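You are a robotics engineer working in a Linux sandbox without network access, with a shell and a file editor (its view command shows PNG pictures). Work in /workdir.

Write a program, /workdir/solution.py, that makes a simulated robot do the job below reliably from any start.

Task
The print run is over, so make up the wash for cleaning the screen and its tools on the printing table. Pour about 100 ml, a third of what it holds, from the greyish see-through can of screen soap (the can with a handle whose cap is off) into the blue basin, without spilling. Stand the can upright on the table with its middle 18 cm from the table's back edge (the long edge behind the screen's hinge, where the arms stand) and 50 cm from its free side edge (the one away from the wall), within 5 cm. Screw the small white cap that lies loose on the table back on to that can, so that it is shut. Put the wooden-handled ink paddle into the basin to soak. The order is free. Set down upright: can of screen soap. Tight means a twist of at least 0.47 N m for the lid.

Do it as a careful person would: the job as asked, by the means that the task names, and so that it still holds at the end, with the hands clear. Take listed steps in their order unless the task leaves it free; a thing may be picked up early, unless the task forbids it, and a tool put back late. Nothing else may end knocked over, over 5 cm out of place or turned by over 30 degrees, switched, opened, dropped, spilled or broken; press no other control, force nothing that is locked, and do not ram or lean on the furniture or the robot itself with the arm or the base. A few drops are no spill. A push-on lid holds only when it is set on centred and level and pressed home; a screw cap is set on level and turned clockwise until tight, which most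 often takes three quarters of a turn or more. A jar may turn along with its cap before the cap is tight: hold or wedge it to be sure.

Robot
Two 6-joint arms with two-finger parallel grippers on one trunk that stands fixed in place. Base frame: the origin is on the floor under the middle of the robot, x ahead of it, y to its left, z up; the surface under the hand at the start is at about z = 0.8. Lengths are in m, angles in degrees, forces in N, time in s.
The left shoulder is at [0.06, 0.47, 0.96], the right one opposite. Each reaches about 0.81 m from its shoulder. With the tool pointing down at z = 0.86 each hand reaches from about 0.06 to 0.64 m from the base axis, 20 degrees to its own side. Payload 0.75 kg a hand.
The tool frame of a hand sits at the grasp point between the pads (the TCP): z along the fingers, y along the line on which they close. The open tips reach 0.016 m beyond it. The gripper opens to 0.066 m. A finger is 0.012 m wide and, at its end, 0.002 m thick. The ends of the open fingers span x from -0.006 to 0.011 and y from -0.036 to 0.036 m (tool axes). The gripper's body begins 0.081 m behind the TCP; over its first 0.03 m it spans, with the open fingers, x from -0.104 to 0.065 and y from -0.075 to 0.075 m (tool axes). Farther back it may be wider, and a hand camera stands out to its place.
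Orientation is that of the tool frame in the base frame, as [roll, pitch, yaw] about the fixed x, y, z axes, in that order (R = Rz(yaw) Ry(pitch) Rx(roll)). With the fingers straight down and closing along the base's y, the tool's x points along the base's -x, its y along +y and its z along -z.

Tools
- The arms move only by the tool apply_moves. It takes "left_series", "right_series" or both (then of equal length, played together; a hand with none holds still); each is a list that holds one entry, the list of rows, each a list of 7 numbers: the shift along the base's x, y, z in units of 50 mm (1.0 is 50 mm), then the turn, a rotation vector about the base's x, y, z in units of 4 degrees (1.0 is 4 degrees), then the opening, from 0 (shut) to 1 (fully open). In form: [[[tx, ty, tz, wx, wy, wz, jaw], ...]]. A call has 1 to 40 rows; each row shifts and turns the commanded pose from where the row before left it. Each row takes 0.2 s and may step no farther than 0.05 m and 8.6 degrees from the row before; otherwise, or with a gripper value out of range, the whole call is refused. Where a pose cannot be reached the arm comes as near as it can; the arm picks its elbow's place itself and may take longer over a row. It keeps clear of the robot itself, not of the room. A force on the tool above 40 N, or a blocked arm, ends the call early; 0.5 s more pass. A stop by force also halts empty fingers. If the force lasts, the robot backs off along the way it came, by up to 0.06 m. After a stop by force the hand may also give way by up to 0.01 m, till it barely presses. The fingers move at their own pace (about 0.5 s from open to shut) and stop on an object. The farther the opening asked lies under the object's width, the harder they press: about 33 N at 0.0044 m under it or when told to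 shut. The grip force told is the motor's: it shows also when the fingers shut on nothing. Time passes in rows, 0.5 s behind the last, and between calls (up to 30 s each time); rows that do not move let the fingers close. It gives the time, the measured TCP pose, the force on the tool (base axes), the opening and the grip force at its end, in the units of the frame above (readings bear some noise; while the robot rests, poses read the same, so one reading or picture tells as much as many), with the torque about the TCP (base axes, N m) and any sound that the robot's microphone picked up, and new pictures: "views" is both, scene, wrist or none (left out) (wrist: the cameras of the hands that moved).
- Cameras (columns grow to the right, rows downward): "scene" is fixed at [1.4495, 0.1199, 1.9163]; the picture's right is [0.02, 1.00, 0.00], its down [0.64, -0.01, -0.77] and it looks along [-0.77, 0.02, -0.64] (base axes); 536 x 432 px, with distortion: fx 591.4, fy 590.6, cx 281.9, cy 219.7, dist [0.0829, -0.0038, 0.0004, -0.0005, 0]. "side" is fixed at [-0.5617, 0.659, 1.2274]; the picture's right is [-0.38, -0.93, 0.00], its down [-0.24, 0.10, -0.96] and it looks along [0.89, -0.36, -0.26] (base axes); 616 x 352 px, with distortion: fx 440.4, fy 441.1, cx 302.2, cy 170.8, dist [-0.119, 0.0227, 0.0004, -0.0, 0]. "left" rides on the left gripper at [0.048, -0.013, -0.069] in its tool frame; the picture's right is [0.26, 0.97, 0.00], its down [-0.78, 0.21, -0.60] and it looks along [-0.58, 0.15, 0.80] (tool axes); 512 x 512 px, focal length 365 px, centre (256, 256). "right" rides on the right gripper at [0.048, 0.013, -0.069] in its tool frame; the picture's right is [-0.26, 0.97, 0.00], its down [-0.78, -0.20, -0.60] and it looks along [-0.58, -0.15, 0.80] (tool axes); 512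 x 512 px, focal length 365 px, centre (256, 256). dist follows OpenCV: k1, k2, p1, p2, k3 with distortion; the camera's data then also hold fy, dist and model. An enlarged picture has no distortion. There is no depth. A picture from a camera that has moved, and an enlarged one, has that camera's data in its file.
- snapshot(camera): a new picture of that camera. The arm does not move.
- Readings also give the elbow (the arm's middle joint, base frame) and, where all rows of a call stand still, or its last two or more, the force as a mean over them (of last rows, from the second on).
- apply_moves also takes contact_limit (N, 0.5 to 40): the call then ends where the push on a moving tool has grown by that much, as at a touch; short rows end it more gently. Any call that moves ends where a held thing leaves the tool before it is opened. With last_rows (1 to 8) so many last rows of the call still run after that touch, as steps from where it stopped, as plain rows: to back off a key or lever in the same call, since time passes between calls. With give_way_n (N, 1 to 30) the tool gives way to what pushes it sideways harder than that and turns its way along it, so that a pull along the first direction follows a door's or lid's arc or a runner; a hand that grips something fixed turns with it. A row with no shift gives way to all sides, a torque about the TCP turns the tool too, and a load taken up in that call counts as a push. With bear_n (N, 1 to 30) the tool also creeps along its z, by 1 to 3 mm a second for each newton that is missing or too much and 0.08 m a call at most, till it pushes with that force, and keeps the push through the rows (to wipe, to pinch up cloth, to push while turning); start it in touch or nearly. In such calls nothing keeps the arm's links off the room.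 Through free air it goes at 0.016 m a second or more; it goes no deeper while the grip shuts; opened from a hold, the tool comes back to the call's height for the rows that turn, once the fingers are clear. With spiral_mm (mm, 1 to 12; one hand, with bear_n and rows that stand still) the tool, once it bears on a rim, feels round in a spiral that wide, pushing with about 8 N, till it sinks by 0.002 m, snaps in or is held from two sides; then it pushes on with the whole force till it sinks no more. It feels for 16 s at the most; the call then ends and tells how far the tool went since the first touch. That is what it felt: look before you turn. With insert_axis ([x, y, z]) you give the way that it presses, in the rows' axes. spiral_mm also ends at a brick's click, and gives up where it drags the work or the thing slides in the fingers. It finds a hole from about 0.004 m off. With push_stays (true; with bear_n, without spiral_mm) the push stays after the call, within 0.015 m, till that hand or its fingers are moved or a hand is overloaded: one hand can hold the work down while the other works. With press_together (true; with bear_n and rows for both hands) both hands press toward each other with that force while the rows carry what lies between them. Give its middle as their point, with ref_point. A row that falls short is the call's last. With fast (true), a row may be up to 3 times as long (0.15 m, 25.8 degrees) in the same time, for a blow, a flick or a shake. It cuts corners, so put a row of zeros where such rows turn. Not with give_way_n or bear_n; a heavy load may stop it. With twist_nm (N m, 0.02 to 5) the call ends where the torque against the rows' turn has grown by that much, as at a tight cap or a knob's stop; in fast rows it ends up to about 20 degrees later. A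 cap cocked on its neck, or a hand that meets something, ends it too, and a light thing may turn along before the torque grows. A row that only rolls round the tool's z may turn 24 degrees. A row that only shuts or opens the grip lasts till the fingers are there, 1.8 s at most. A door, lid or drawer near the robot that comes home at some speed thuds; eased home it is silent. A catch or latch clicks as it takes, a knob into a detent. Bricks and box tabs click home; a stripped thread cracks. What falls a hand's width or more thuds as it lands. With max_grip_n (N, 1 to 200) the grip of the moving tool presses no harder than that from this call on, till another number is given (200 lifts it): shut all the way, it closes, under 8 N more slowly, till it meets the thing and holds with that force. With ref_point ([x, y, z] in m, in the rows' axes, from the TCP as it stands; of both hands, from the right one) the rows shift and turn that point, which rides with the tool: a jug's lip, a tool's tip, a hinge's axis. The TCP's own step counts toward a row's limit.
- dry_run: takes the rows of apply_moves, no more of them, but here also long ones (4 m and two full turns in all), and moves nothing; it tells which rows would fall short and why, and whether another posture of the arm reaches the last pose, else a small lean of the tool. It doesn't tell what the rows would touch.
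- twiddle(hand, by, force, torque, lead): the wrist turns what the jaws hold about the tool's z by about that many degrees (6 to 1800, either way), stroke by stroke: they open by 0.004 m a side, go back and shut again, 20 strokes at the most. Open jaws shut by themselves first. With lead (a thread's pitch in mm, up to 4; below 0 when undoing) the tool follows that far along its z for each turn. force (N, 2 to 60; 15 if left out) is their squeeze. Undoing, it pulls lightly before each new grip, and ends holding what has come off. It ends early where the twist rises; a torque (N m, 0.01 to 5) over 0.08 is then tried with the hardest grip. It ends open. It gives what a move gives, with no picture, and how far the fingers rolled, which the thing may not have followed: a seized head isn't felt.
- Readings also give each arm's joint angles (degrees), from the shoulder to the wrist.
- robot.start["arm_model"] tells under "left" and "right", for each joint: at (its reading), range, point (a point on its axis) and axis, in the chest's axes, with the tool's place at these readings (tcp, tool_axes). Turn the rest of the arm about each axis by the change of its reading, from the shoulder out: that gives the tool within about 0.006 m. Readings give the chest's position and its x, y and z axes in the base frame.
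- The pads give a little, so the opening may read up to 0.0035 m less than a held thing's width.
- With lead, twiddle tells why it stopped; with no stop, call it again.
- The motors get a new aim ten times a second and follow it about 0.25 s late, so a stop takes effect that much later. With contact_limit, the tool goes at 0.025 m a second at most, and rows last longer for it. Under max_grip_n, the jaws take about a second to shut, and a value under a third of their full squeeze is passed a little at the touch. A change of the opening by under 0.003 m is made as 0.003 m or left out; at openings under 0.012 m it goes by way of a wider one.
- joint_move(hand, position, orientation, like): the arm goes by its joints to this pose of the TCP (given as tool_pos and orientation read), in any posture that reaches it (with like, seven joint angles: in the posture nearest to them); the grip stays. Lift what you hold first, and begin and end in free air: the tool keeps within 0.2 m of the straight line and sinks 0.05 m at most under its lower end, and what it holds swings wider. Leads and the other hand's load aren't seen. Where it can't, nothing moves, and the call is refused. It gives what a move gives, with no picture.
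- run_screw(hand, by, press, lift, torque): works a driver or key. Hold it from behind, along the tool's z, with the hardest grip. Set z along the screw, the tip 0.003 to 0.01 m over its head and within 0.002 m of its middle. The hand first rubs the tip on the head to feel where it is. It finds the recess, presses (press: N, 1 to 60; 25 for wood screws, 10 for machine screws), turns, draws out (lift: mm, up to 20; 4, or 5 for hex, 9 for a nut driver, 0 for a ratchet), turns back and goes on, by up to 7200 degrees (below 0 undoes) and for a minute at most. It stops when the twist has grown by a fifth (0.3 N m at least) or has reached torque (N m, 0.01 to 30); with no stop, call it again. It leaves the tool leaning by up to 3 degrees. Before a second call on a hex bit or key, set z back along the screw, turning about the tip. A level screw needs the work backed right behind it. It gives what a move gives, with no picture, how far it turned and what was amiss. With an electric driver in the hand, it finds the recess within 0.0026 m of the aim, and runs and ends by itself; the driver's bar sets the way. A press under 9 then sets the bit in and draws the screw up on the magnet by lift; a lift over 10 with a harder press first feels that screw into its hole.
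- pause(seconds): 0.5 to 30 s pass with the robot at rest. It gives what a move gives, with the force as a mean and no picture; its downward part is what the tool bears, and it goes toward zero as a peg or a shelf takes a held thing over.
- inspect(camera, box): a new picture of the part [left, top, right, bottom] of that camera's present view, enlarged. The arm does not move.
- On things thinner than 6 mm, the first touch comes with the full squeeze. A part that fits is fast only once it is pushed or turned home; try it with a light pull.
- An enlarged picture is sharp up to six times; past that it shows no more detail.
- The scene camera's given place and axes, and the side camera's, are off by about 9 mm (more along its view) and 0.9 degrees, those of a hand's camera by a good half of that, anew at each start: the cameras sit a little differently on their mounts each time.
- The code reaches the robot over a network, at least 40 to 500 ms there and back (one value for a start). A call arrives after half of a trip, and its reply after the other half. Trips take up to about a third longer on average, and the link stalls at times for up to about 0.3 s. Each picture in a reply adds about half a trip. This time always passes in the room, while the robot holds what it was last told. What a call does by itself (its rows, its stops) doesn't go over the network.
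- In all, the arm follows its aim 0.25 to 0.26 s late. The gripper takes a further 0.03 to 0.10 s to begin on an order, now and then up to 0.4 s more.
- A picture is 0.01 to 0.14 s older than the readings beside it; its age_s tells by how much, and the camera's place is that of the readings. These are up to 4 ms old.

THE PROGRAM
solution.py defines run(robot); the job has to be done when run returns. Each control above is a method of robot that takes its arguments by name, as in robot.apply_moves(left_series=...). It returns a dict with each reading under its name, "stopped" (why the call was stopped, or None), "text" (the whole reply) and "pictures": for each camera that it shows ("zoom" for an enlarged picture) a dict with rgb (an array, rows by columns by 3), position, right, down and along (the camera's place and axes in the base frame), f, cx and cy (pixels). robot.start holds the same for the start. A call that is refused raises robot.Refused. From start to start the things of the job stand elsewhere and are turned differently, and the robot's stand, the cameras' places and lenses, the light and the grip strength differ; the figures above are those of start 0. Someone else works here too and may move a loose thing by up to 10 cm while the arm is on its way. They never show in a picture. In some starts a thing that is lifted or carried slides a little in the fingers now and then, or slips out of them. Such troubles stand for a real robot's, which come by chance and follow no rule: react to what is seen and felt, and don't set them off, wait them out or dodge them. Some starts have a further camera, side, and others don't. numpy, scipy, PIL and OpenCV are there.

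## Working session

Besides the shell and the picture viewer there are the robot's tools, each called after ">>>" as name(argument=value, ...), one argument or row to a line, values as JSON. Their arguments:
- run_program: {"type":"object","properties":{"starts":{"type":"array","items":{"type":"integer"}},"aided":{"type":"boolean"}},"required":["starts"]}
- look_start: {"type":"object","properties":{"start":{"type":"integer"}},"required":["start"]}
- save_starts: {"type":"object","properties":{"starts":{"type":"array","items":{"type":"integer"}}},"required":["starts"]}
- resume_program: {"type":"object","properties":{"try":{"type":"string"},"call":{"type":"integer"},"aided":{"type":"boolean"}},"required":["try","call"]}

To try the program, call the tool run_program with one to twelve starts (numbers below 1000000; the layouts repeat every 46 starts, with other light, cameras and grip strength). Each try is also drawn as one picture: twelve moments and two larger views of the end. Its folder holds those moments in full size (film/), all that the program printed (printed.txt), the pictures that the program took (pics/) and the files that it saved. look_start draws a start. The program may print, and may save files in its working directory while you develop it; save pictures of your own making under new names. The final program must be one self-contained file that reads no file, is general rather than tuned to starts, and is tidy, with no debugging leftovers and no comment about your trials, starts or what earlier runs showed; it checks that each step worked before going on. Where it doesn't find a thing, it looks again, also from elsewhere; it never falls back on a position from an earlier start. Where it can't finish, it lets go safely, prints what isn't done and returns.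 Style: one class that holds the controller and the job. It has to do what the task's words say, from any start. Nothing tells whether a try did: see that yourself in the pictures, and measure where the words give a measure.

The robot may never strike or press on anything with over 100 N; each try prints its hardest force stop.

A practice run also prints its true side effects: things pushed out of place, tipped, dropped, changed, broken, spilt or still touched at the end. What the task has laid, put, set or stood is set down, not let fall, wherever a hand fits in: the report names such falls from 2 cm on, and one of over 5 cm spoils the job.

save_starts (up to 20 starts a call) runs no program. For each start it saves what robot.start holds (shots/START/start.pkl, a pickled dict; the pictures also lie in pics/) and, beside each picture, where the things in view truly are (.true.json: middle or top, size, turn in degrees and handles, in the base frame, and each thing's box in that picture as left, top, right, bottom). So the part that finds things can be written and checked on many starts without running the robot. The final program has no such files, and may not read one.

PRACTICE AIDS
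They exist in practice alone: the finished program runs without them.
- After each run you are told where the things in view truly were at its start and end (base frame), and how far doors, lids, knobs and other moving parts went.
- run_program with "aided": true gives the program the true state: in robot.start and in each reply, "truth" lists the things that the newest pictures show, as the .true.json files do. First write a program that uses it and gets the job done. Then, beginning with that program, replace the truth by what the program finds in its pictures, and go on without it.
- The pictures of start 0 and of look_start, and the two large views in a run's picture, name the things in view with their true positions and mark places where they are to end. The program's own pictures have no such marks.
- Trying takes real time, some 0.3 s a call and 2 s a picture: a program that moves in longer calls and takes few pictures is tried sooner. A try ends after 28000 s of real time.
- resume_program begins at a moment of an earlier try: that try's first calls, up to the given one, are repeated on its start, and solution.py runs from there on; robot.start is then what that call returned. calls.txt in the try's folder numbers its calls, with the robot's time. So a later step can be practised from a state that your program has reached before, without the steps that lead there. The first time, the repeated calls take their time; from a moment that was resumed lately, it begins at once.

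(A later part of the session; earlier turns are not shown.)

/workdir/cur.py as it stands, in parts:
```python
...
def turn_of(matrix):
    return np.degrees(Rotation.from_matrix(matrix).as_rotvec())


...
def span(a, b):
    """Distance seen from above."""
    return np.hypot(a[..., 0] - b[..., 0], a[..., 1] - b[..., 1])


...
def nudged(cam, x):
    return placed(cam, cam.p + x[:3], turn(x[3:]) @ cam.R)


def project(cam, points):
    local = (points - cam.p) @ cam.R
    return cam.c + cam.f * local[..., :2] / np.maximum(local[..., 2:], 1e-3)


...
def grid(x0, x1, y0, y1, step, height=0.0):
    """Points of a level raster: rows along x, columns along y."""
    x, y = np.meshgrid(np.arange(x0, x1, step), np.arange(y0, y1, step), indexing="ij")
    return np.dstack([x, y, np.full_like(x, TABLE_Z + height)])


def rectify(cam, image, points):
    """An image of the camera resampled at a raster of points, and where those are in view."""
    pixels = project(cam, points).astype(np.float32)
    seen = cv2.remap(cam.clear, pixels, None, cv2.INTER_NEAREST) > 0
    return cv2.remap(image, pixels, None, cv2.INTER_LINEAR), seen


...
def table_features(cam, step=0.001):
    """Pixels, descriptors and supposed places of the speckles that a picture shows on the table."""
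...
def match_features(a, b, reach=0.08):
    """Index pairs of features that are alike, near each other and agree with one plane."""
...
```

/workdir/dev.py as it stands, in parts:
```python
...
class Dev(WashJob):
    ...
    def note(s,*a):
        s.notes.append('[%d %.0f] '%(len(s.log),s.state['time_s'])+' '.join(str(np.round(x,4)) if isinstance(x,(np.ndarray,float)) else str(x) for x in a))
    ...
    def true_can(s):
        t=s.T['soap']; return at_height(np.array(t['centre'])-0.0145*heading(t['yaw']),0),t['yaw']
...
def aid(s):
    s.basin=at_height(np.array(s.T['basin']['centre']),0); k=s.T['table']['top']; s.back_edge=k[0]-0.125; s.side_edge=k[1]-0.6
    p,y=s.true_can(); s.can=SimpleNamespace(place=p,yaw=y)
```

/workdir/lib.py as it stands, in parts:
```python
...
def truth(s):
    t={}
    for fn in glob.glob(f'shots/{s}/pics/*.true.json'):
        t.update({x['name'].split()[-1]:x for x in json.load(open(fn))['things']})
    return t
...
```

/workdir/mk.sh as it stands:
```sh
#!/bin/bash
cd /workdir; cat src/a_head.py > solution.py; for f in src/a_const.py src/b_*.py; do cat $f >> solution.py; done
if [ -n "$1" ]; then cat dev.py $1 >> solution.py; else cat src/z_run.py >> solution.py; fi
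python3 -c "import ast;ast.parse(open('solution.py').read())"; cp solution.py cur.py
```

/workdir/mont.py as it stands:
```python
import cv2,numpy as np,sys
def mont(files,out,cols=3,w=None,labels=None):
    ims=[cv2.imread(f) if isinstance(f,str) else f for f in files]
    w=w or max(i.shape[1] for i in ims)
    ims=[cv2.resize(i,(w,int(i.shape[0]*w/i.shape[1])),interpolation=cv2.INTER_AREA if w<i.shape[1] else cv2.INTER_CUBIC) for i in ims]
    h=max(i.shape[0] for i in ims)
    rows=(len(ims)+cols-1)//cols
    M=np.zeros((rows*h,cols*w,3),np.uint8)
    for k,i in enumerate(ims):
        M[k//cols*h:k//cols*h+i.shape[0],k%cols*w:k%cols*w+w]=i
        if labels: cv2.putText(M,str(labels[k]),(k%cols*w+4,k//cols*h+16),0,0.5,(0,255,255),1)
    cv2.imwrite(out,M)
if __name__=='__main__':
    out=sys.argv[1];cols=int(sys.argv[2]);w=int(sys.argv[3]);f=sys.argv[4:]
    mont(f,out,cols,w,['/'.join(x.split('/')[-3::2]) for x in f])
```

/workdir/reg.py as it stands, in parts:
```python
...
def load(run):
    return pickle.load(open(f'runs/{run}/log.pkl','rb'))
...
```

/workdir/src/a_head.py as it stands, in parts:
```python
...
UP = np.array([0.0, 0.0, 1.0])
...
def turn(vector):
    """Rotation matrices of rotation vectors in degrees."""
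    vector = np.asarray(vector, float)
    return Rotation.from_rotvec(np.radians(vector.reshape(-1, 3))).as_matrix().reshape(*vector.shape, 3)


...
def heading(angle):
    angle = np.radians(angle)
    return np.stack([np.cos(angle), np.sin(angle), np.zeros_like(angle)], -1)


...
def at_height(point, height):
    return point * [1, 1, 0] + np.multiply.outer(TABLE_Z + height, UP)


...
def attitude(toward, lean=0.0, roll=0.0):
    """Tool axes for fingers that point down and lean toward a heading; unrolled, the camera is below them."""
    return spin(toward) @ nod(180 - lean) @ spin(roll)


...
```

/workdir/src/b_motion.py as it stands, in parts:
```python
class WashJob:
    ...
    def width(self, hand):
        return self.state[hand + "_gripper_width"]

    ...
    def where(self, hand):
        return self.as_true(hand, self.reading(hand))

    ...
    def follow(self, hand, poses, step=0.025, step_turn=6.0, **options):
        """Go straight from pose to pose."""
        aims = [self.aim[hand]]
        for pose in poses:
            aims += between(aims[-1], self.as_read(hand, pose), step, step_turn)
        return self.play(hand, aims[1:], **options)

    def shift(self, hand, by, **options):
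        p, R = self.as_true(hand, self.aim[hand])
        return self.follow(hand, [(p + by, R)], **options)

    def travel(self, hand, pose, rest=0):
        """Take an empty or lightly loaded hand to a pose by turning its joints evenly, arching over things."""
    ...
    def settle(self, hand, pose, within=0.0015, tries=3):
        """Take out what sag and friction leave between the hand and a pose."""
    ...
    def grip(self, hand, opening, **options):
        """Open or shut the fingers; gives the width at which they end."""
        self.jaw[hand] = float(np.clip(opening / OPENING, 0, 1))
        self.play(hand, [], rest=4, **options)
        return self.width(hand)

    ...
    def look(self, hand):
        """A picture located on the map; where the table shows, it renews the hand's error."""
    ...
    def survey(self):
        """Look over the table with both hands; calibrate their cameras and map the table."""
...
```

```bash
cd /workdir && python3 - <<'E'
from lib import *
for s in range(46):
    t=truth(s); c=t['soap']; k=t['table']['top']
    print(s,c['centre'][:2],c['yaw'],'b',t['basin']['centre'][:2],'xb',round(k[0]-.125,3),'yf',round(k[1]-.6,3),'pad',t.get('paddle',{}).get('centre',[0,0])[:2],t.get('paddle',{}).get('yaw'))
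E
cat > e8.py <<'E'
def experiment(s):
    aid(s); s.views=s.survey(); h='left'
    axis,yaw=s.true_can(); lean=75; az=-72
    R=attitude(az,lean,180); p=at_height(axis,0.154)
    s.travel(h,(p+0.08*UP,R)); s.follow(h,[(p+0.04*UP,R)],rest=2); s.look(h)
    s.follow(h,[(p,R)],step=0.012,rest=1); s.settle(h,(p,R)); s.st(h); s.look(h)
    def rel(tag):
        t=s.T['soap']; P,Q=s.where(h); s.note('rel',tag,np.round(Q.T@(np.array(t['centre'])-P)*1e3,1),t['tilt'],t['yaw'],s.width(h),s.state['left_finger_force'],round(P[2],3))
    s.grip(h,0); s.look(h); rel('shut')
    def P(t,y): return at_height(axis+[0,y,0],0.25),turn(-t*heading(az))@R
    s.shift(h,0.05*UP,step=0.02); rel('up')
    s.follow(h,[P(0,0)]); rel('up')
    for c,(st,sp) in enumerate(((4,0.02),(6,0.025),(6,0.025))):
        for t,y in((0,0.05),(0,0),(18,0),(36,0),(54,0),(72,0),(54,0),(36,0),(18,0),(0,0)):
            if not s.follow(h,[P(t,y)],step=sp,step_turn=st): return
            rel(t)
    s.look(h)
E
./mk.sh e8.py
```

```text
0 [0.466, 0.038] 152.0 b [0.418, 0.407] xb 0.27 yf -0.42 pad [0.322, 0.0] -101.0
1 [0.483, 0.027] -169.0 b [0.43, 0.393] xb 0.27 yf -0.47 pad [0.32, -0.005] -97.0
2 [0.532, 0.069] -81.0 b [0.463, 0.403] xb 0.32 yf -0.47 pad [0.352, -0.021] 95.0
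3 [0.491, 0.124] 111.0 b [0.48, 0.36] xb 0.32 yf -0.42 pad [0.38, 0.05] 90.0
4 [0.462, 0.01] 67.0 b [0.407, 0.398] xb 0.27 yf -0.47 pad [0.32, 0.06] -106.0
5 [0.575, -0.046] 16.0 b [0.458, 0.308] xb 0.32 yf -0.47 pad [0.347, -0.084] -99.0
6 [0.501, 0.188] 68.0 b [0.447, 0.463] xb 0.32 yf -0.37 pad [0.345, -0.042] 92.0
7 [0.485, 0.089] -91.0 b [0.41, 0.428] xb 0.27 yf -0.42 pad [0.312, -0.014] 84.0
8 [0.48, 0.116] -149.0 b [0.411, 0.394] xb 0.27 yf -0.42 pad [0.33, 0.05] 90.0
9 [0.501, 0.01] -85.0 b [0.429, 0.285] xb 0.32 yf -0.47 pad [0.4, -0.034] 98.0
10 [0.443, 0.037] 15.0 b [0.419, 0.441] xb 0.27 yf -0.42 pad [0.293, 0.117] 95.0
11 [0.509, -0.048] -90.0 b [0.423, 0.42] xb 0.27 yf -0.42 pad [0.318, 0.071] 106.0
12 [0.52, -0.174] 5.0 b [0.428, 0.325] xb 0.27 yf -0.52 pad [0.33, -0.05] 90.0
13 [0.509, 0.064] -49.0 b [0.406, 0.383] xb 0.27 yf -0.42 pad [0.309, 0.041] 107.0
14 [0.532, -0.022] -62.0 b [0.401, 0.482] xb 0.27 yf -0.42 pad [0.324, -0.062] -86.0
15 [0.52, 0.061] -139.0 b [0.416, 0.387] xb 0.27 yf -0.42 pad [0.33, 0.05] 90.0
16 [0.524, 0.017] -135.0 b [0.411, 0.343] xb 0.27 yf -0.47 pad [0.311, 0.033] -82.0
17 [0.508, -0.089] -88.0 b [0.415, 0.309] xb 0.27 yf -0.47 pad [0.344, -0.001] 84.0
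18 [0.499, 0.154] 56.0 b [0.41, 0.465] xb 0.27 yf -0.37 pad [0.33, 0.1] 90.0
19 [0.464, 0.052] 87.0 b [0.398, 0.379] xb 0.27 yf -0.42 pad [0.3, 0.043] 94.0
20 [0.511, 0.04] 89.0 b [0.405, 0.456] xb 0.27 yf -0.42 pad [0.317, 0.032] -117.0
21 [0.518, -0.051] 172.0 b [0.421, 0.428] xb 0.27 yf -0.47 pad [0.346, -0.016] 96.0
22 [0.504, 0.111] -86.0 b [0.419, 0.418] xb 0.27 yf -0.47 pad [0.319, 0.005] -66.0
23 [0.496, 0.118] 173.0 b [0.414, 0.369] xb 0.27 yf -0.42 pad [0.325, 0.066] -72.0
24 [0.51, 0.005] 90.0 b [0.41, 0.275] xb 0.27 yf -0.47 pad [0.33, -0.033] 70.0
25 [0.549, 0.103] 47.0 b [0.467, 0.371] xb 0.32 yf -0.37 pad [0.38, 0.1] 90.0
26 [0.48, 0.044] -29.0 b [0.398, 0.462] xb 0.27 yf -0.42 pad [0.348, -0.059] -89.0
27 [0.429, -0.005] 103.0 b [0.396, 0.361] xb 0.27 yf -0.47 pad [0.327, -0.089] -90.0
28 [0.532, 0.117] 51.0 b [0.458, 0.376] xb 0.32 yf -0.42 pad [0.334, 0.036] 91.0
29 [0.503, 0.083] -169.0 b [0.43, 0.359] xb 0.27 yf -0.47 pad [0.298, -0.066] 91.0
30 [0.519, 0.079] -36.0 b [0.43, 0.36] xb 0.27 yf -0.42 pad [0.295, 0.05] -95.0
31 [0.51, 0.1] 174.0 b [0.422, 0.415] xb 0.27 yf -0.42 pad [0.296, 0.006] -96.0
32 [0.516, 0.076] -44.0 b [0.488, 0.43] xb 0.32 yf -0.42 pad [0.376, -0.041] 99.0
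33 [0.436, -0.012] 84.0 b [0.385, 0.334] xb 0.27 yf -0.47 pad [0.312, -0.063] -83.0
34 [0.5, 0.049] -54.0 b [0.395, 0.403] xb 0.27 yf -0.42 pad [0.31, 0.072] -95.0
35 [0.511, -0.144] -79.0 b [0.405, 0.409] xb 0.27 yf -0.47 pad [0.336, -0.048] 97.0
36 [0.529, -0.02] 87.0 b [0.437, 0.334] xb 0.27 yf -0.42 pad [0.346, -0.039] 97.0
37 [0.433, 0.079] 76.0 b [0.422, 0.338] xb 0.27 yf -0.47 pad [0.306, -0.025] 105.0
38 [0.504, 0.011] 86.0 b [0.433, 0.397] xb 0.27 yf -0.37 pad [0.336, 0.012] 105.0
39 [0.524, -0.089] -106.0 b [0.412, 0.343] xb 0.27 yf -0.42 pad [0.314, 0.035] -91.0
40 [0.496, 0.102] 130.0 b [0.403, 0.369] xb 0.27 yf -0.42 pad [0.295, 0.035] 89.0
41 [0.453, 0.066] 43.0 b [0.382, 0.412] xb 0.27 yf -0.42 pad [0.33, 0.05] 90.0
42 [0.551, 0.117] -84.0 b [0.449, 0.41] xb 0.32 yf -0.42 pad [0.337, 0.005] 91.0
43 [0.577, -0.185] 41.0 b [0.468, 0.224] xb 0.32 yf -0.57 pad [0.366, -0.153] 96.0
44 [0.519, 0.16] -102.0 b [0.393, 0.436] xb 0.27 yf -0.37 pad [0.314, 0.049] -71.0
45 [0.523, 0.035] -5.0 b [0.409, 0.282] xb 0.27 yf -0.47 pad [0.331, -0.084] 81.0
```

>>> run_program(
  starts=[14,30,13,34],
  aided=true,
)

```text
start 14: the program ran to its end; ended at 88 s after 63 calls; force stops 0; side effects: cleaner can is still touched; picture: runs/012_start14/film.png
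truly, at the start (base frame, m): can of screen soap middle [0.532, -0.022, 0.881], turned -62.0 degrees; blue basin middle [0.401, 0.482, 0.856], turned -175.0 degrees; back strip of the printing table top [0.395, 0.18, 0.8], turned 90.0 degrees; ink paddle middle [0.324, -0.062, 0.806], turned -86.0 degrees; lid middle [0.42, -0.06, 0.808], turned 90.0 degrees
truly, at the end (base frame, m): can of screen soap middle [0.53, -0.018, 0.936], turned -66.0 degrees; blue basin middle [0.401, 0.482, 0.856], turned -175.0 degrees; back strip of the printing table top [0.395, 0.18, 0.8], turned 90.0 degrees; ink paddle middle [0.324, -0.062, 0.806], turned -86.0 degrees; lid middle [0.42, -0.06, 0.808], turned 90.0 degrees; pink squeegee middle [0.68, -0.171, 0.81], turned -74.0 degrees; roll of grey tape middle [0.572, -0.3, 0.812], turned 90.0 degrees; clear tape on the mesh middle [0.785, 0.2, 0.811], its own corners [[0.797, 0.075, 0.811], [0.797, 0.325, 0.811], [0.773, 0.325, 0.811], [0.773, 0.075, 0.811]], 100% lying open; small squeegee middle [0.694, -0.346, 0.81], turned 152.0 degrees

start 30: the program ran to its end; ended at 86 s after 63 calls; force stops 0; side effects: cleaner can is still touched; picture: runs/012_start30/film.png
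truly, at the start (base frame, m): can of screen soap middle [0.519, 0.079, 0.881], turned -36.0 degrees; blue basin middle [0.43, 0.36, 0.856], turned 90.0 degrees; back strip of the printing table top [0.395, 0.18, 0.8], turned 90.0 degrees; ink paddle middle [0.295, 0.05, 0.806], turned -95.0 degrees
truly, at the end (base frame, m): can of screen soap middle [0.521, 0.081, 0.946], turned -37.0 degrees; blue basin middle [0.442, 0.365, 0.856], turned 81.0 degrees; back strip of the printing table top [0.395, 0.18, 0.8], turned 90.0 degrees; ink paddle middle [0.295, 0.05, 0.806], turned -95.0 degrees; lid middle [0.42, -0.06, 0.808], turned 90.0 degrees; clear tape on the mesh middle [0.785, 0.2, 0.811], its own corners [[0.797, 0.075, 0.811], [0.797, 0.325, 0.811], [0.773, 0.325, 0.811], [0.773, 0.075, 0.811]], 100% lying open; pink squeegee middle [0.68, -0.171, 0.81], turned -74.0 degrees; strip of yellow tape middle [0.714, 0.377, 0.846], turned 76.0 degrees; roll of grey tape middle [0.572, -0.3, 0.812], turned 90.0 degrees

start 13: the program ran to its end; ended at 84 s after 63 calls; force stops 0; side effects: none; picture: runs/012_start13/film.png
truly, at the start (base frame, m): can of screen soap middle [0.509, 0.064, 0.881], turned -49.0 degrees; blue basin middle [0.406, 0.383, 0.856], turned 19.0 degrees; back strip of the printing table top [0.395, 0.18, 0.8], turned 90.0 degrees; ink paddle middle [0.309, 0.041, 0.806], turned 107.0 degrees; lid middle [0.42, -0.06, 0.808], turned 90.0 degrees
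truly, at the end (base frame, m): can of screen soap middle [0.511, 0.065, 0.881], turned -50.0 degrees; blue basin middle [0.406, 0.383, 0.856], turned 19.0 degrees; back strip of the printing table top [0.395, 0.18, 0.8], turned 90.0 degrees; ink paddle middle [0.309, 0.041, 0.806], turned 107.0 degrees; lid middle [0.42, -0.06, 0.808], turned 90.0 degrees; clear tape on the mesh middle [0.785, 0.2, 0.811], its own corners [[0.797, 0.075, 0.811], [0.797, 0.325, 0.811], [0.773, 0.325, 0.811], [0.773, 0.075, 0.811]], 100% lying open; pink squeegee middle [0.68, -0.171, 0.81], turned -74.0 degrees; strip of yellow tape middle [0.714, 0.377, 0.846], turned 76.0 degrees

start 34: the program ran to its end; ended at 85 s after 63 calls; force stops 0; side effects: cleaner can is still touched; picture: runs/012_start34/film.png
truly, at the start (base frame, m): can of screen soap middle [0.5, 0.049, 0.881], turned -54.0 degrees; blue basin middle [0.395, 0.403, 0.856], turned 86.0 degrees; back strip of the printing table top [0.395, 0.18, 0.8], turned 90.0 degrees; ink paddle middle [0.31, 0.072, 0.806], turned -95.0 degrees
truly, at the end (base frame, m): can of screen soap middle [0.498, 0.051, 0.948], turned -54.0 degrees; blue basin middle [0.395, 0.403, 0.856], turned 86.0 degrees; back strip of the printing table top [0.395, 0.18, 0.8], turned 90.0 degrees; ink paddle middle [0.31, 0.072, 0.806], turned -95.0 degrees; lid middle [0.42, -0.06, 0.808], turned 90.0 degrees; pink squeegee middle [0.68, -0.171, 0.81], turned -74.0 degrees; clear tape on the mesh middle [0.785, 0.2, 0.811], its own corners [[0.797, 0.075, 0.811], [0.797, 0.325, 0.811], [0.773, 0.325, 0.811], [0.773, 0.075, 0.811]], 100% lying open; strip of yellow tape middle [0.714, 0.377, 0.846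], turned 76.0 degrees; roll of grey tape middle [0.572, -0.3, 0.812], turned 90.0 degrees
```

```bash
cd /workdir; for s in 14 30 13 34; do echo == $s; grep -E "rel|!" runs/012_start$s/notes.txt | cut -c1-100 | awk 'NR<12 || NR%4==0'; done
```

```text
== 14
[30 44] rel shut [-65.8  -1.2  32.3] 0 -62.0 0.0298 33.2 0.954
[31 46] rel up [-66.7  -1.9  34.8] 1 -64.0 0.0294 32.9 0.963
[32 47] rel up [-67.3  -1.8  35. ] 2 -63.0 0.0294 33.3 1.004
[33 48] rel 0 [-66.5  -2.6  34.8] 2 -63.0 0.0294 32.6 1.016
[34 50] rel 0 [-68.2  -0.7  33.2] 2 -67.0 0.0282 32.7 1.038
[35 51] rel 18 [-68.9  -2.   33.4] 16 -66.0 0.0283 33.0 1.037
[36 53] rel 36 [-69.   -2.5  33.5] 34 -66.0 0.0283 32.8 1.036
[37 54] rel 54 [-69.2  -2.9  32.8] 51 -66.0 0.0282 33.0 1.036
[38 56] rel 72 [-69.2  -3.5  32.9] 69 -67.0 0.0282 32.9 1.038
[39 58] rel 54 [-68.9  -3.2  32.7] 53 -66.0 0.0282 32.9 1.021
[40 60] rel 36 [-68.6  -3.   33.5] 36 -66.0 0.0282 32.7 1.012
[41 61] rel 18 [-69.2  -2.   33.2] 18 -66.0 0.0282 33.0 1.012
[45 66] rel 18 [-69.5  -1.6  33. ] 16 -65.0 0.0282 32.8 1.035
[49 71] rel 54 [-69.8  -3.2  33.2] 53 -66.0 0.0282 33.0 1.018
[53 76] rel 0 [-67.1  -1.2  33.8] 0 -66.0 0.0282 32.8 1.017
[57 81] rel 54 [-69.   -2.4  33. ] 51 -66.0 0.0281 32.5 1.036
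[61 87] rel 18 [-68.9  -1.3  32.8] 18 -65.0 0.0281 33.1 1.012
== 30
[30 43] rel shut [-64.6 -10.5  29.3] 1 -36.0 0.0305 32.9 0.952
[31 45] rel up [-64.3 -10.9  31.1] 2 -37.0 0.0302 32.2 0.969
[32 46] rel up [-65.4  -9.6  31. ] 3 -37.0 0.0302 31.6 1.014
[33 47] rel 0 [-65.4  -9.6  31.2] 2 -37.0 0.0302 31.8 1.022
[34 48] rel 0 [-66.1  -9.3  31.6] 1 -37.0 0.0302 31.8 1.04
[35 50] rel 18 [-65.3 -11.8  31.3] 16 -38.0 0.0302 31.9 1.04
[36 52] rel 36 [-64.6 -11.9  29.9] 33 -42.0 0.03 31.6 1.04
[37 53] rel 54 [-63.8 -11.   30. ] 51 -48.0 0.03 32.3 1.038
[38 55] rel 72 [-63.4 -10.9  28.6] 68 -57.0 0.03 31.3 1.039
[39 57] rel 54 [-63.9 -11.2  29.5] 53 -49.0 0.03 32.2 1.024
[40 58] rel 36 [-64.4 -11.7  30. ] 36 -42.0 0.03 31.7 1.019
[41 60] rel 18 [-65.4 -11.3  30.4] 18 -39.0 0.03 32.1 1.019
[45 65] rel 18 [-65.5 -11.2  32. ] 16 -38.0 0.03 31.4 1.039
[49 70] rel 54 [-63.9 -12.1  30.5] 53 -48.0 0.03 31.0 1.024
[53 75] rel 0 [-64.5 -11.2  32.1] 0 -37.0 0.0297 31.0 1.024
[57 80] rel 54 [-63.8 -11.9  30.5] 51 -47.0 0.0297 30.6 1.039
[61 85] rel 18 [-65.8 -11.4  31.6] 18 -38.0 0.0297 31.0 1.018
== 13
[30 43] rel shut [-68.7  -7.1  30. ] 0 -50.0 0.0 22.8 0.955
[31 45] rel up [-92.9 -10.6  39.2] 0 -50.0 0.0 23.0 0.981
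[32 46] rel up [-132.3  -12.3   56.6] 0 -50.0 0.0 23.2 1.025
[33 47] rel 0 [-128.2    6.2   99.4] 0 -50.0 0.0 23.0 1.033
[34 48] rel 0 [-155.3   -9.1   62.3] 0 -50.0 0.0 23.0 1.048
[35 50] rel 18 [-145.1  -61.7   58.2] 0 -50.0 0.0 22.3 1.048
[36 52] rel 36 [-119.2 -104.3   51.7] 0 -50.0 0.0 22.8 1.047
[37 53] rel 54 [ -81.6 -139.1   41.8] 0 -50.0 0.0 23.2 1.047
[38 55] rel 72 [ -36.4 -161.7   27.8] 0 -50.0 0.0 23.4 1.048
[39 56] rel 54 [ -72.6 -126.7   40. ] 0 -50.0 0.0 23.2 1.032
[40 58] rel 36 [-104.6  -94.4   47.4] 0 -50.0 0.0 23.1 1.029
[41 60] rel 18 [-127.6  -55.6   53.3] 0 -50.0 0.0 22.9 1.03
[45 64] rel 18 [-144.2  -60.3   59.4] 0 -50.0 0.0 23.4 1.047
[49 69] rel 54 [ -72.6 -126.9   38.7] 0 -50.0 0.0 23.3 1.032
[53 74] rel 0 [-128.5    4.9   99.1] 0 -50.0 0.0 22.5 1.033
[57 78] rel 54 [ -81.3 -139.3   41.7] 0 -50.0 0.0 23.0 1.047
[61 83] rel 18 [-127.9  -55.5   54.7] 0 -50.0 0.0 22.6 1.03
== 34
[30 42] rel shut [-65.   -6.9  30.6] 1 -53.0 0.03 33.0 0.953
[31 44] rel up [-64.3  -5.   32. ] 3 -53.0 0.03 33.4 0.971
[32 45] rel up [-65.4  -3.2  32.8] 4 -54.0 0.03 33.0 1.014
[33 46] rel 0 [-65.   -3.5  32.6] 3 -53.0 0.03 33.3 1.023
[34 48] rel 0 [-64.7  -2.1  31.8] 2 -54.0 0.03 32.7 1.037
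[35 49] rel 18 [-64.7  -1.7  32.1] 19 -54.0 0.03 33.8 1.038
[36 51] rel 36 [-65.1  -2.1  30.8] 36 -57.0 0.03 33.3 1.038
[37 52] rel 54 [-64.4  -0.9  30.2] 54 -61.0 0.03 32.7 1.039
[38 54] rel 72 [-64.3  -0.6  29.6] 72 -66.0 0.03 33.3 1.038
[39 56] rel 54 [-63.9  -2.   31.1] 56 -61.0 0.03 32.9 1.025
[40 57] rel 36 [-63.8  -1.5  31.9] 39 -57.0 0.03 33.0 1.02
[41 59] rel 18 [-64.7  -1.7  32.2] 21 -55.0 0.03 32.8 1.021
[45 64] rel 18 [-64.5  -2.3  32.8] 19 -54.0 0.03 32.9 1.039
[49 69] rel 54 [-63.3  -1.5  31.2] 56 -61.0 0.03 33.1 1.024
[53 74] rel 0 [-64.6  -3.4  33.3] 3 -53.0 0.03 32.6 1.026
[57 78] rel 54 [-63.3  -1.3  31.7] 54 -60.0 0.03 33.3 1.038
[61 83] rel 18 [-64.4  -2.5  32.3] 21 -54.0 0.03 32.8 1.02
```

```bash
cd /workdir && grep -vE "rel [0-9]" runs/012_start13/notes.txt | cut -c1-220; ls runs/012_start13/pics/*.png | tail -5; python3 mont.py v/a.png 4 400 $(ls runs/012_start13/pics/*left.png | tail -4) $(ls runs/012_start14/pics/*left.png | tail -4) $(ls runs/012_start34/pics/*left.png | tail -4)
```

```text
[23 36] look left 0 [-2.  -3.6 -3.7] [-5.3  1.   4.8]
[27 41]  left p [0.4993 0.0749 0.9513] lag [-3.9  0.  -5.2] [1.7 0.8 0.9] F [-9.7, 2.8, 1.3] T [0.2, -0.12, 0.37] w 0.0661 0.1 q [-28  30  95 -96  45 -59]
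[28 41] look left 0 [-2.  -3.6 -3.7] [-5.3  1.   4.8]
[30 43] look left 0 [-2.  -3.6 -3.7] [-5.3  1.   4.8]
[30 43] rel shut [-68.7  -7.1  30. ] 0 -50.0 0.0 22.8 0.955
[31 45] rel up [-92.9 -10.6  39.2] 0 -50.0 0.0 23.0 0.981
[32 46] rel up [-132.3  -12.3   56.6] 0 -50.0 0.0 23.2 1.025
[63 84] look left 53 [ 5.1 15.1 11.6] [-6.2  6.   4.9]
runs/012_start13/pics/022_right.png
runs/012_start13/pics/028_left.png
runs/012_start13/pics/034_left.png
runs/012_start13/pics/036_left.png
runs/012_start13/pics/076_left.png
```

View /workdir/v/a.png

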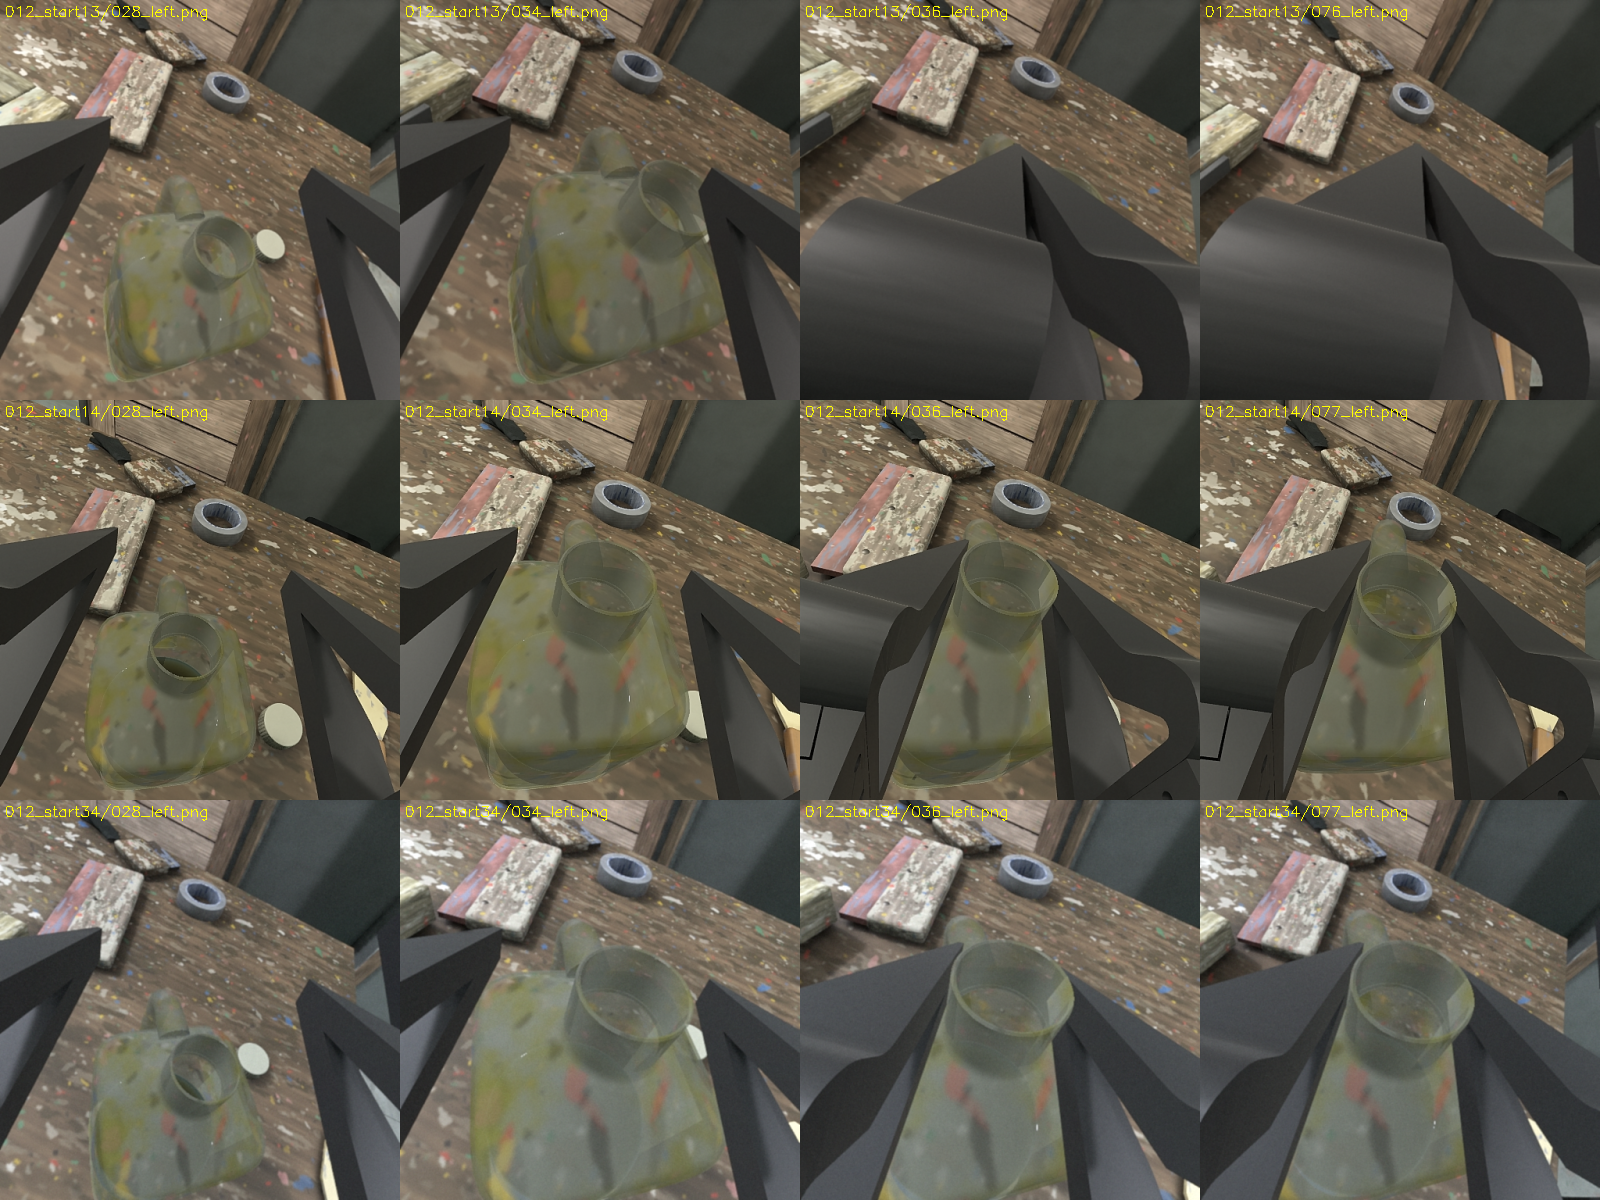

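```bash
cd /workdir && cat > q2.py <<'E'
import pickle,sys,numpy as np
from cur import *
from mont import mont
L=pickle.load(open('runs/011_start14/log.pkl','rb'))
ims=[]
for tag,axis,yaw,c,z in L['vars']['zs']:
    if tag=='pool': continue
    print(tag,axis,yaw,z.p,z.rgb.shape,z.f)
    # upright virtual view: plane through axis facing camera
    d=axis-z.p; d[2]=0; d/=np.linalg.norm(d); r=np.cross(d,UP)
    u,h=np.meshgrid(np.arange(-0.07,0.07,0.0002),np.arange(0.13,-0.02,-0.0002))
    P=axis+u[...,None]*r+h[...,None]*UP
    im,_=rectify(z,z.rgb,P); g=im.astype(np.float32); g=np.clip((g-35)*3.2,0,255).astype(np.uint8)
    ims.append(g[...,::-1].copy())
    print('slope',np.degrees(np.arctan2(z.p[2]-0.85,span(z.p,axis))),span(z.p,axis))
mont(ims,'v/a.png',2)
E
python3 q2.py
```

```text
full [ 0.5252 -0.0092  0.8   ] -62.0 [ 0.4399 -0.1775  0.9305] (512, 512, 3) 756.1
slope 23.105271333040044 0.1887135865311276
91 [ 0.5275 -0.0066  0.8   ] -59.0 [ 0.4328 -0.1647  0.9162] (512, 512, 3) 721.1
slope 19.766996398799684 0.18431588710107974
```

View /workdir/v/a.png

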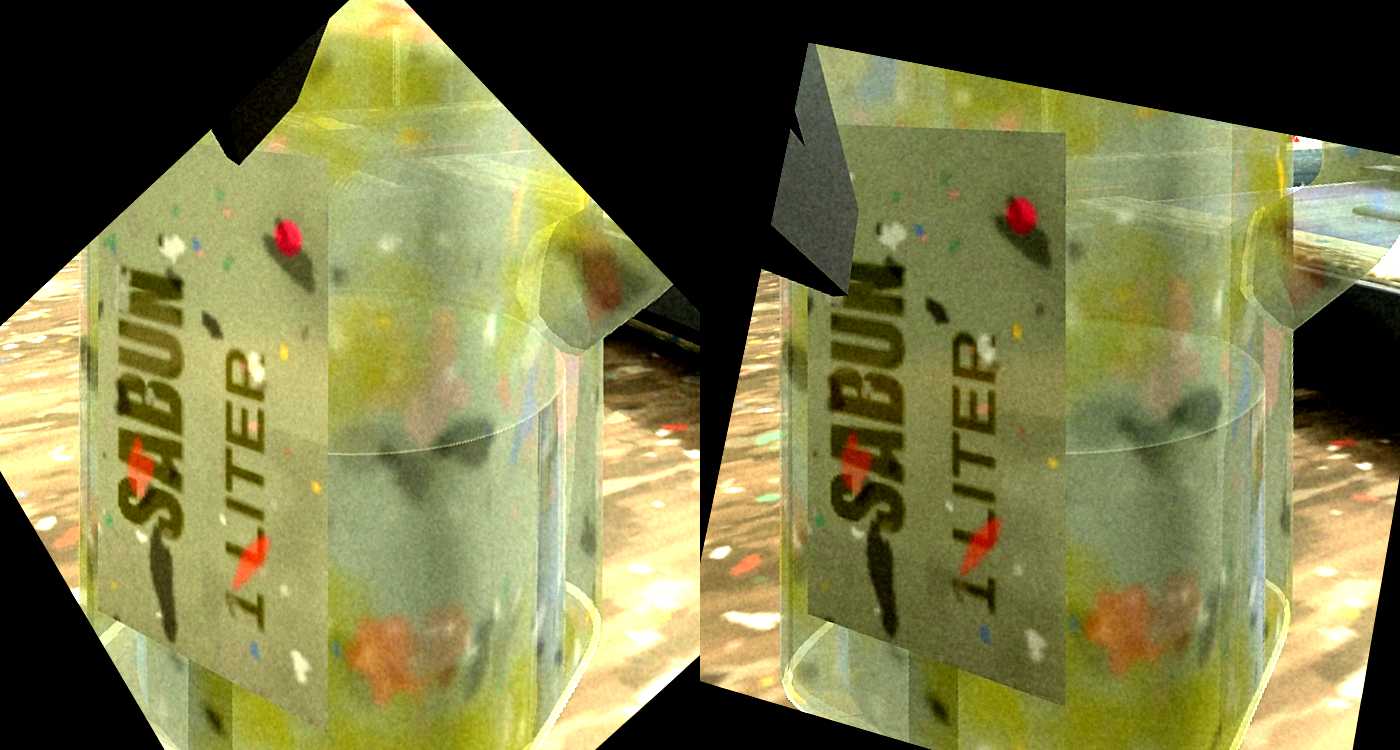

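```bash
cd /workdir && cat > q3.py <<'E'
import pickle,sys,numpy as np,time
from cur import *
for st in (13,14,30,34):
  L=pickle.load(open(f'runs/012_start{st}/log.pkl','rb'))
  M=L['vars']['map']; print(st,len(M.words),[np.round(turn_of(v[1]),1) for v in L['vars']['error'].values()])
  for k,c in L['cams']:
    f=table_features(c)
    out=[]
    for reach in (0.04,0.08,0.15):
        t=time.time(); i,j=match_features(f,M,reach); 
        s=''
        if len(i):
            spread=np.array([0.006]*3+[3]*3)
            fit=least_squares(lambda x: np.r_[(project(nudged(c,x),M.places[j])-f.pixels[i]).ravel(),x/spread],np.zeros(6),x_scale=spread)
            s=str(np.round(fit.x*[1e3,1e3,1e3,1,1,1],1))+' %.2f'%np.median(abs(fit.fun))
        out.append((len(i),s))
    print(k,len(f.words),out[0][0],out[1][0],out[2],round(time.time()-t,2))
E
python3 q3.py
```

```text
13 12006 [array([-6.2,  6. ,  4.9]), array([0.5, 2.6, 0.2])]
23 1008 465 461 (443, '[22.6 18.  14.  -0.7  5.5 -0.4] 0.15') 0.2
28 805 274 277 (255, '[24.2 18.3 14.  -0.2  5.5  0.1] 0.19') 0.15
30 514 149 163 (146, '[24.6 18.6 14.4 -0.2  5.5 -0. ] 0.15') 0.1
63 289 59 54 (52, '[ 6.8  4.2 19.8  1.5  0.4 -0.2] 0.38') 0.06
14 15743 [array([ 1.1, -0.9, -0.9]), array([ 3.2, -0.4, -5.4])]
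23 1236 528 518 (501, '[ 0.  -0.1  0.1  0.   0.  -0. ] 0.13') 0.3
28 863 298 277 (265, '[-0.  -0.   0.2  0.   0.   0. ] 0.15') 0.21
30 821 311 291 (283, '[ 0.3 -0.  -0.1 -0.   0.  -0. ] 0.14') 0.19
63 889 277 303 (293, '[ 0.8  0.1 -0.  -0.   0.  -0.1] 0.12') 0.2
30 10839 [array([-1.3,  2. , -0.2]), array([-3.9, -0.3, -2.5])]
23 1245 629 616 (600, '[-0. -0.  0.  0. -0. -0.] 0.12') 0.19
28 901 425 417 (413, '[ 0.1 -0.  -0.  -0.   0.  -0. ] 0.11') 0.15
30 783 405 399 (392, '[ 0.1 -0.1 -0.   0.   0.  -0. ] 0.10') 0.13
63 835 348 340 (335, '[ 0.4 -0.2  0.1  0.   0.  -0. ] 0.09') 0.13
34 10663 [array([-4.2,  6. ,  1.6]), array([-0.6,  1.7, -3.2])]
23 883 431 415 (400, '[ 0.2  0.2 -0.1 -0.   0.  -0. ] 0.17') 0.15
28 569 197 182 (158, '[-0.  -0.2 -0.2 -0.   0.   0. ] 0.19') 0.09
30 496 182 161 (154, '[-0.6  0.2  0.3  0.  -0.   0.1] 0.17') 0.08
63 463 136 127 (119, '[-1.   0.2 -0.1 -0.  -0.1  0.1] 0.13') 0.08
```

```bash
cd /workdir && cat > q4.py <<'E'
import pickle,sys,numpy as np,time
from cur import *
from mont import mont
L=pickle.load(open(sys.argv[1]+'/log.pkl','rb'))
V=L['vars']['views']
P=grid(0.15,0.75,-0.7,0.7,0.001)
acc=np.zeros(P.shape);W=np.zeros(P.shape[:2])
for c in V:
    im,seen=rectify(c,c.rgb,P); w=seen*((c.p[2]-0.8)/np.linalg.norm(P-c.p,axis=2))**12; acc+=im*w[...,None]; W+=w
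cv2.imwrite('v/b.png',(acc/(W[...,None]+1e-12))[::-1,::-1,::-1].astype(np.uint8))
mont([c.rgb[...,::-1].copy() for c in V],'v/a.png',4,350)
a=cv2.imread('v/a.png');b=cv2.imread('v/b.png');cv2.imwrite('v/a.png',np.vstack([a,b[:,:1400]]))
E
python3 q4.py runs/012_start13
```

```text
(no output)
```

View /workdir/v/a.png

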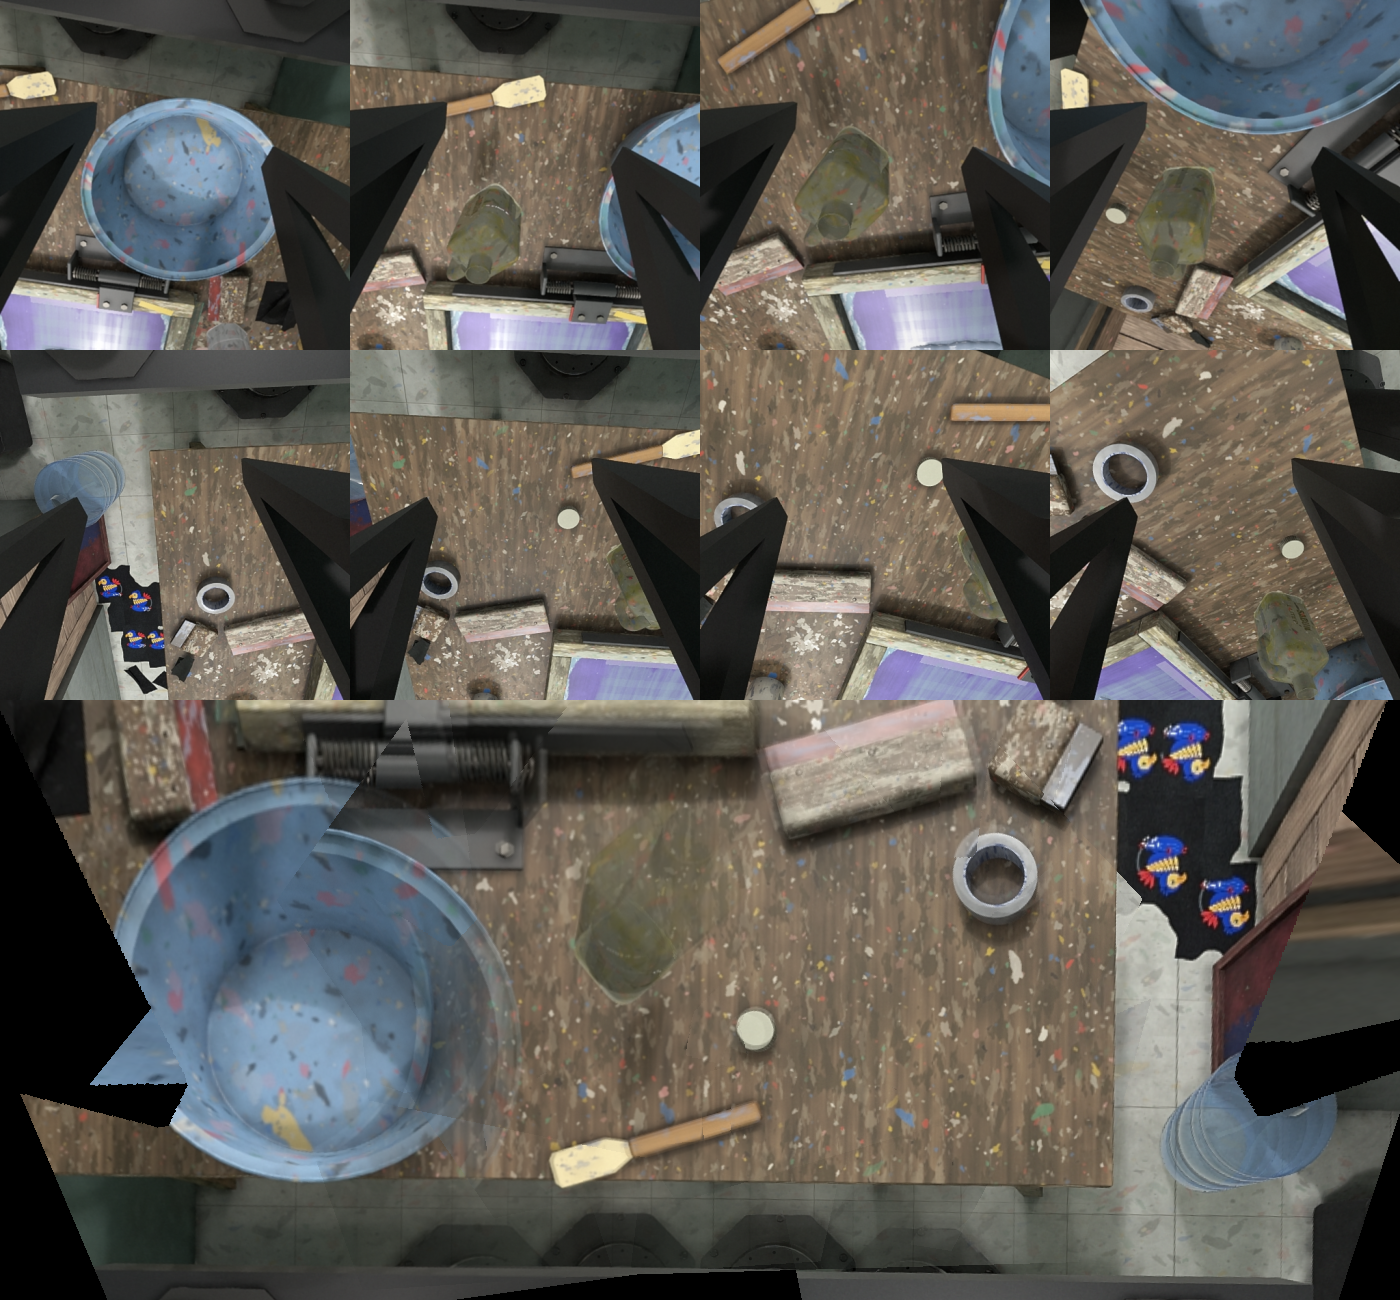

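```bash
cd /workdir && cat > q5.py <<'E'
import pickle,sys,numpy as np,time
from cur import *
from mont import mont
ims=[]
for st in (14,30,34):
  L=pickle.load(open(f'runs/012_start{st}/log.pkl','rb'))
  t=[x for x in L['start']['truth'] if 'soap' in x['name']][0]
  ax=np.array(t['centre'])-0.0145*heading(t['yaw'])
  for c in [c for k,c in L['cams']][:2]+[L['vars']['views'][2],L['vars']['views'][3]]:
    P=grid(ax[0]-.035,ax[0]+.035,ax[1]-.035,ax[1]+.035,0.0002,0.163)
    im,_=rectify(c,c.rgb,P); g=im.astype(np.float32); g=np.clip((g-30)*2.5,0,255).astype(np.uint8)
    ims.append(g[::-1,::-1,::-1].copy())
mont(ims,'v/a.png',4)
E
python3 q5.py
```

```text
(no output)
```

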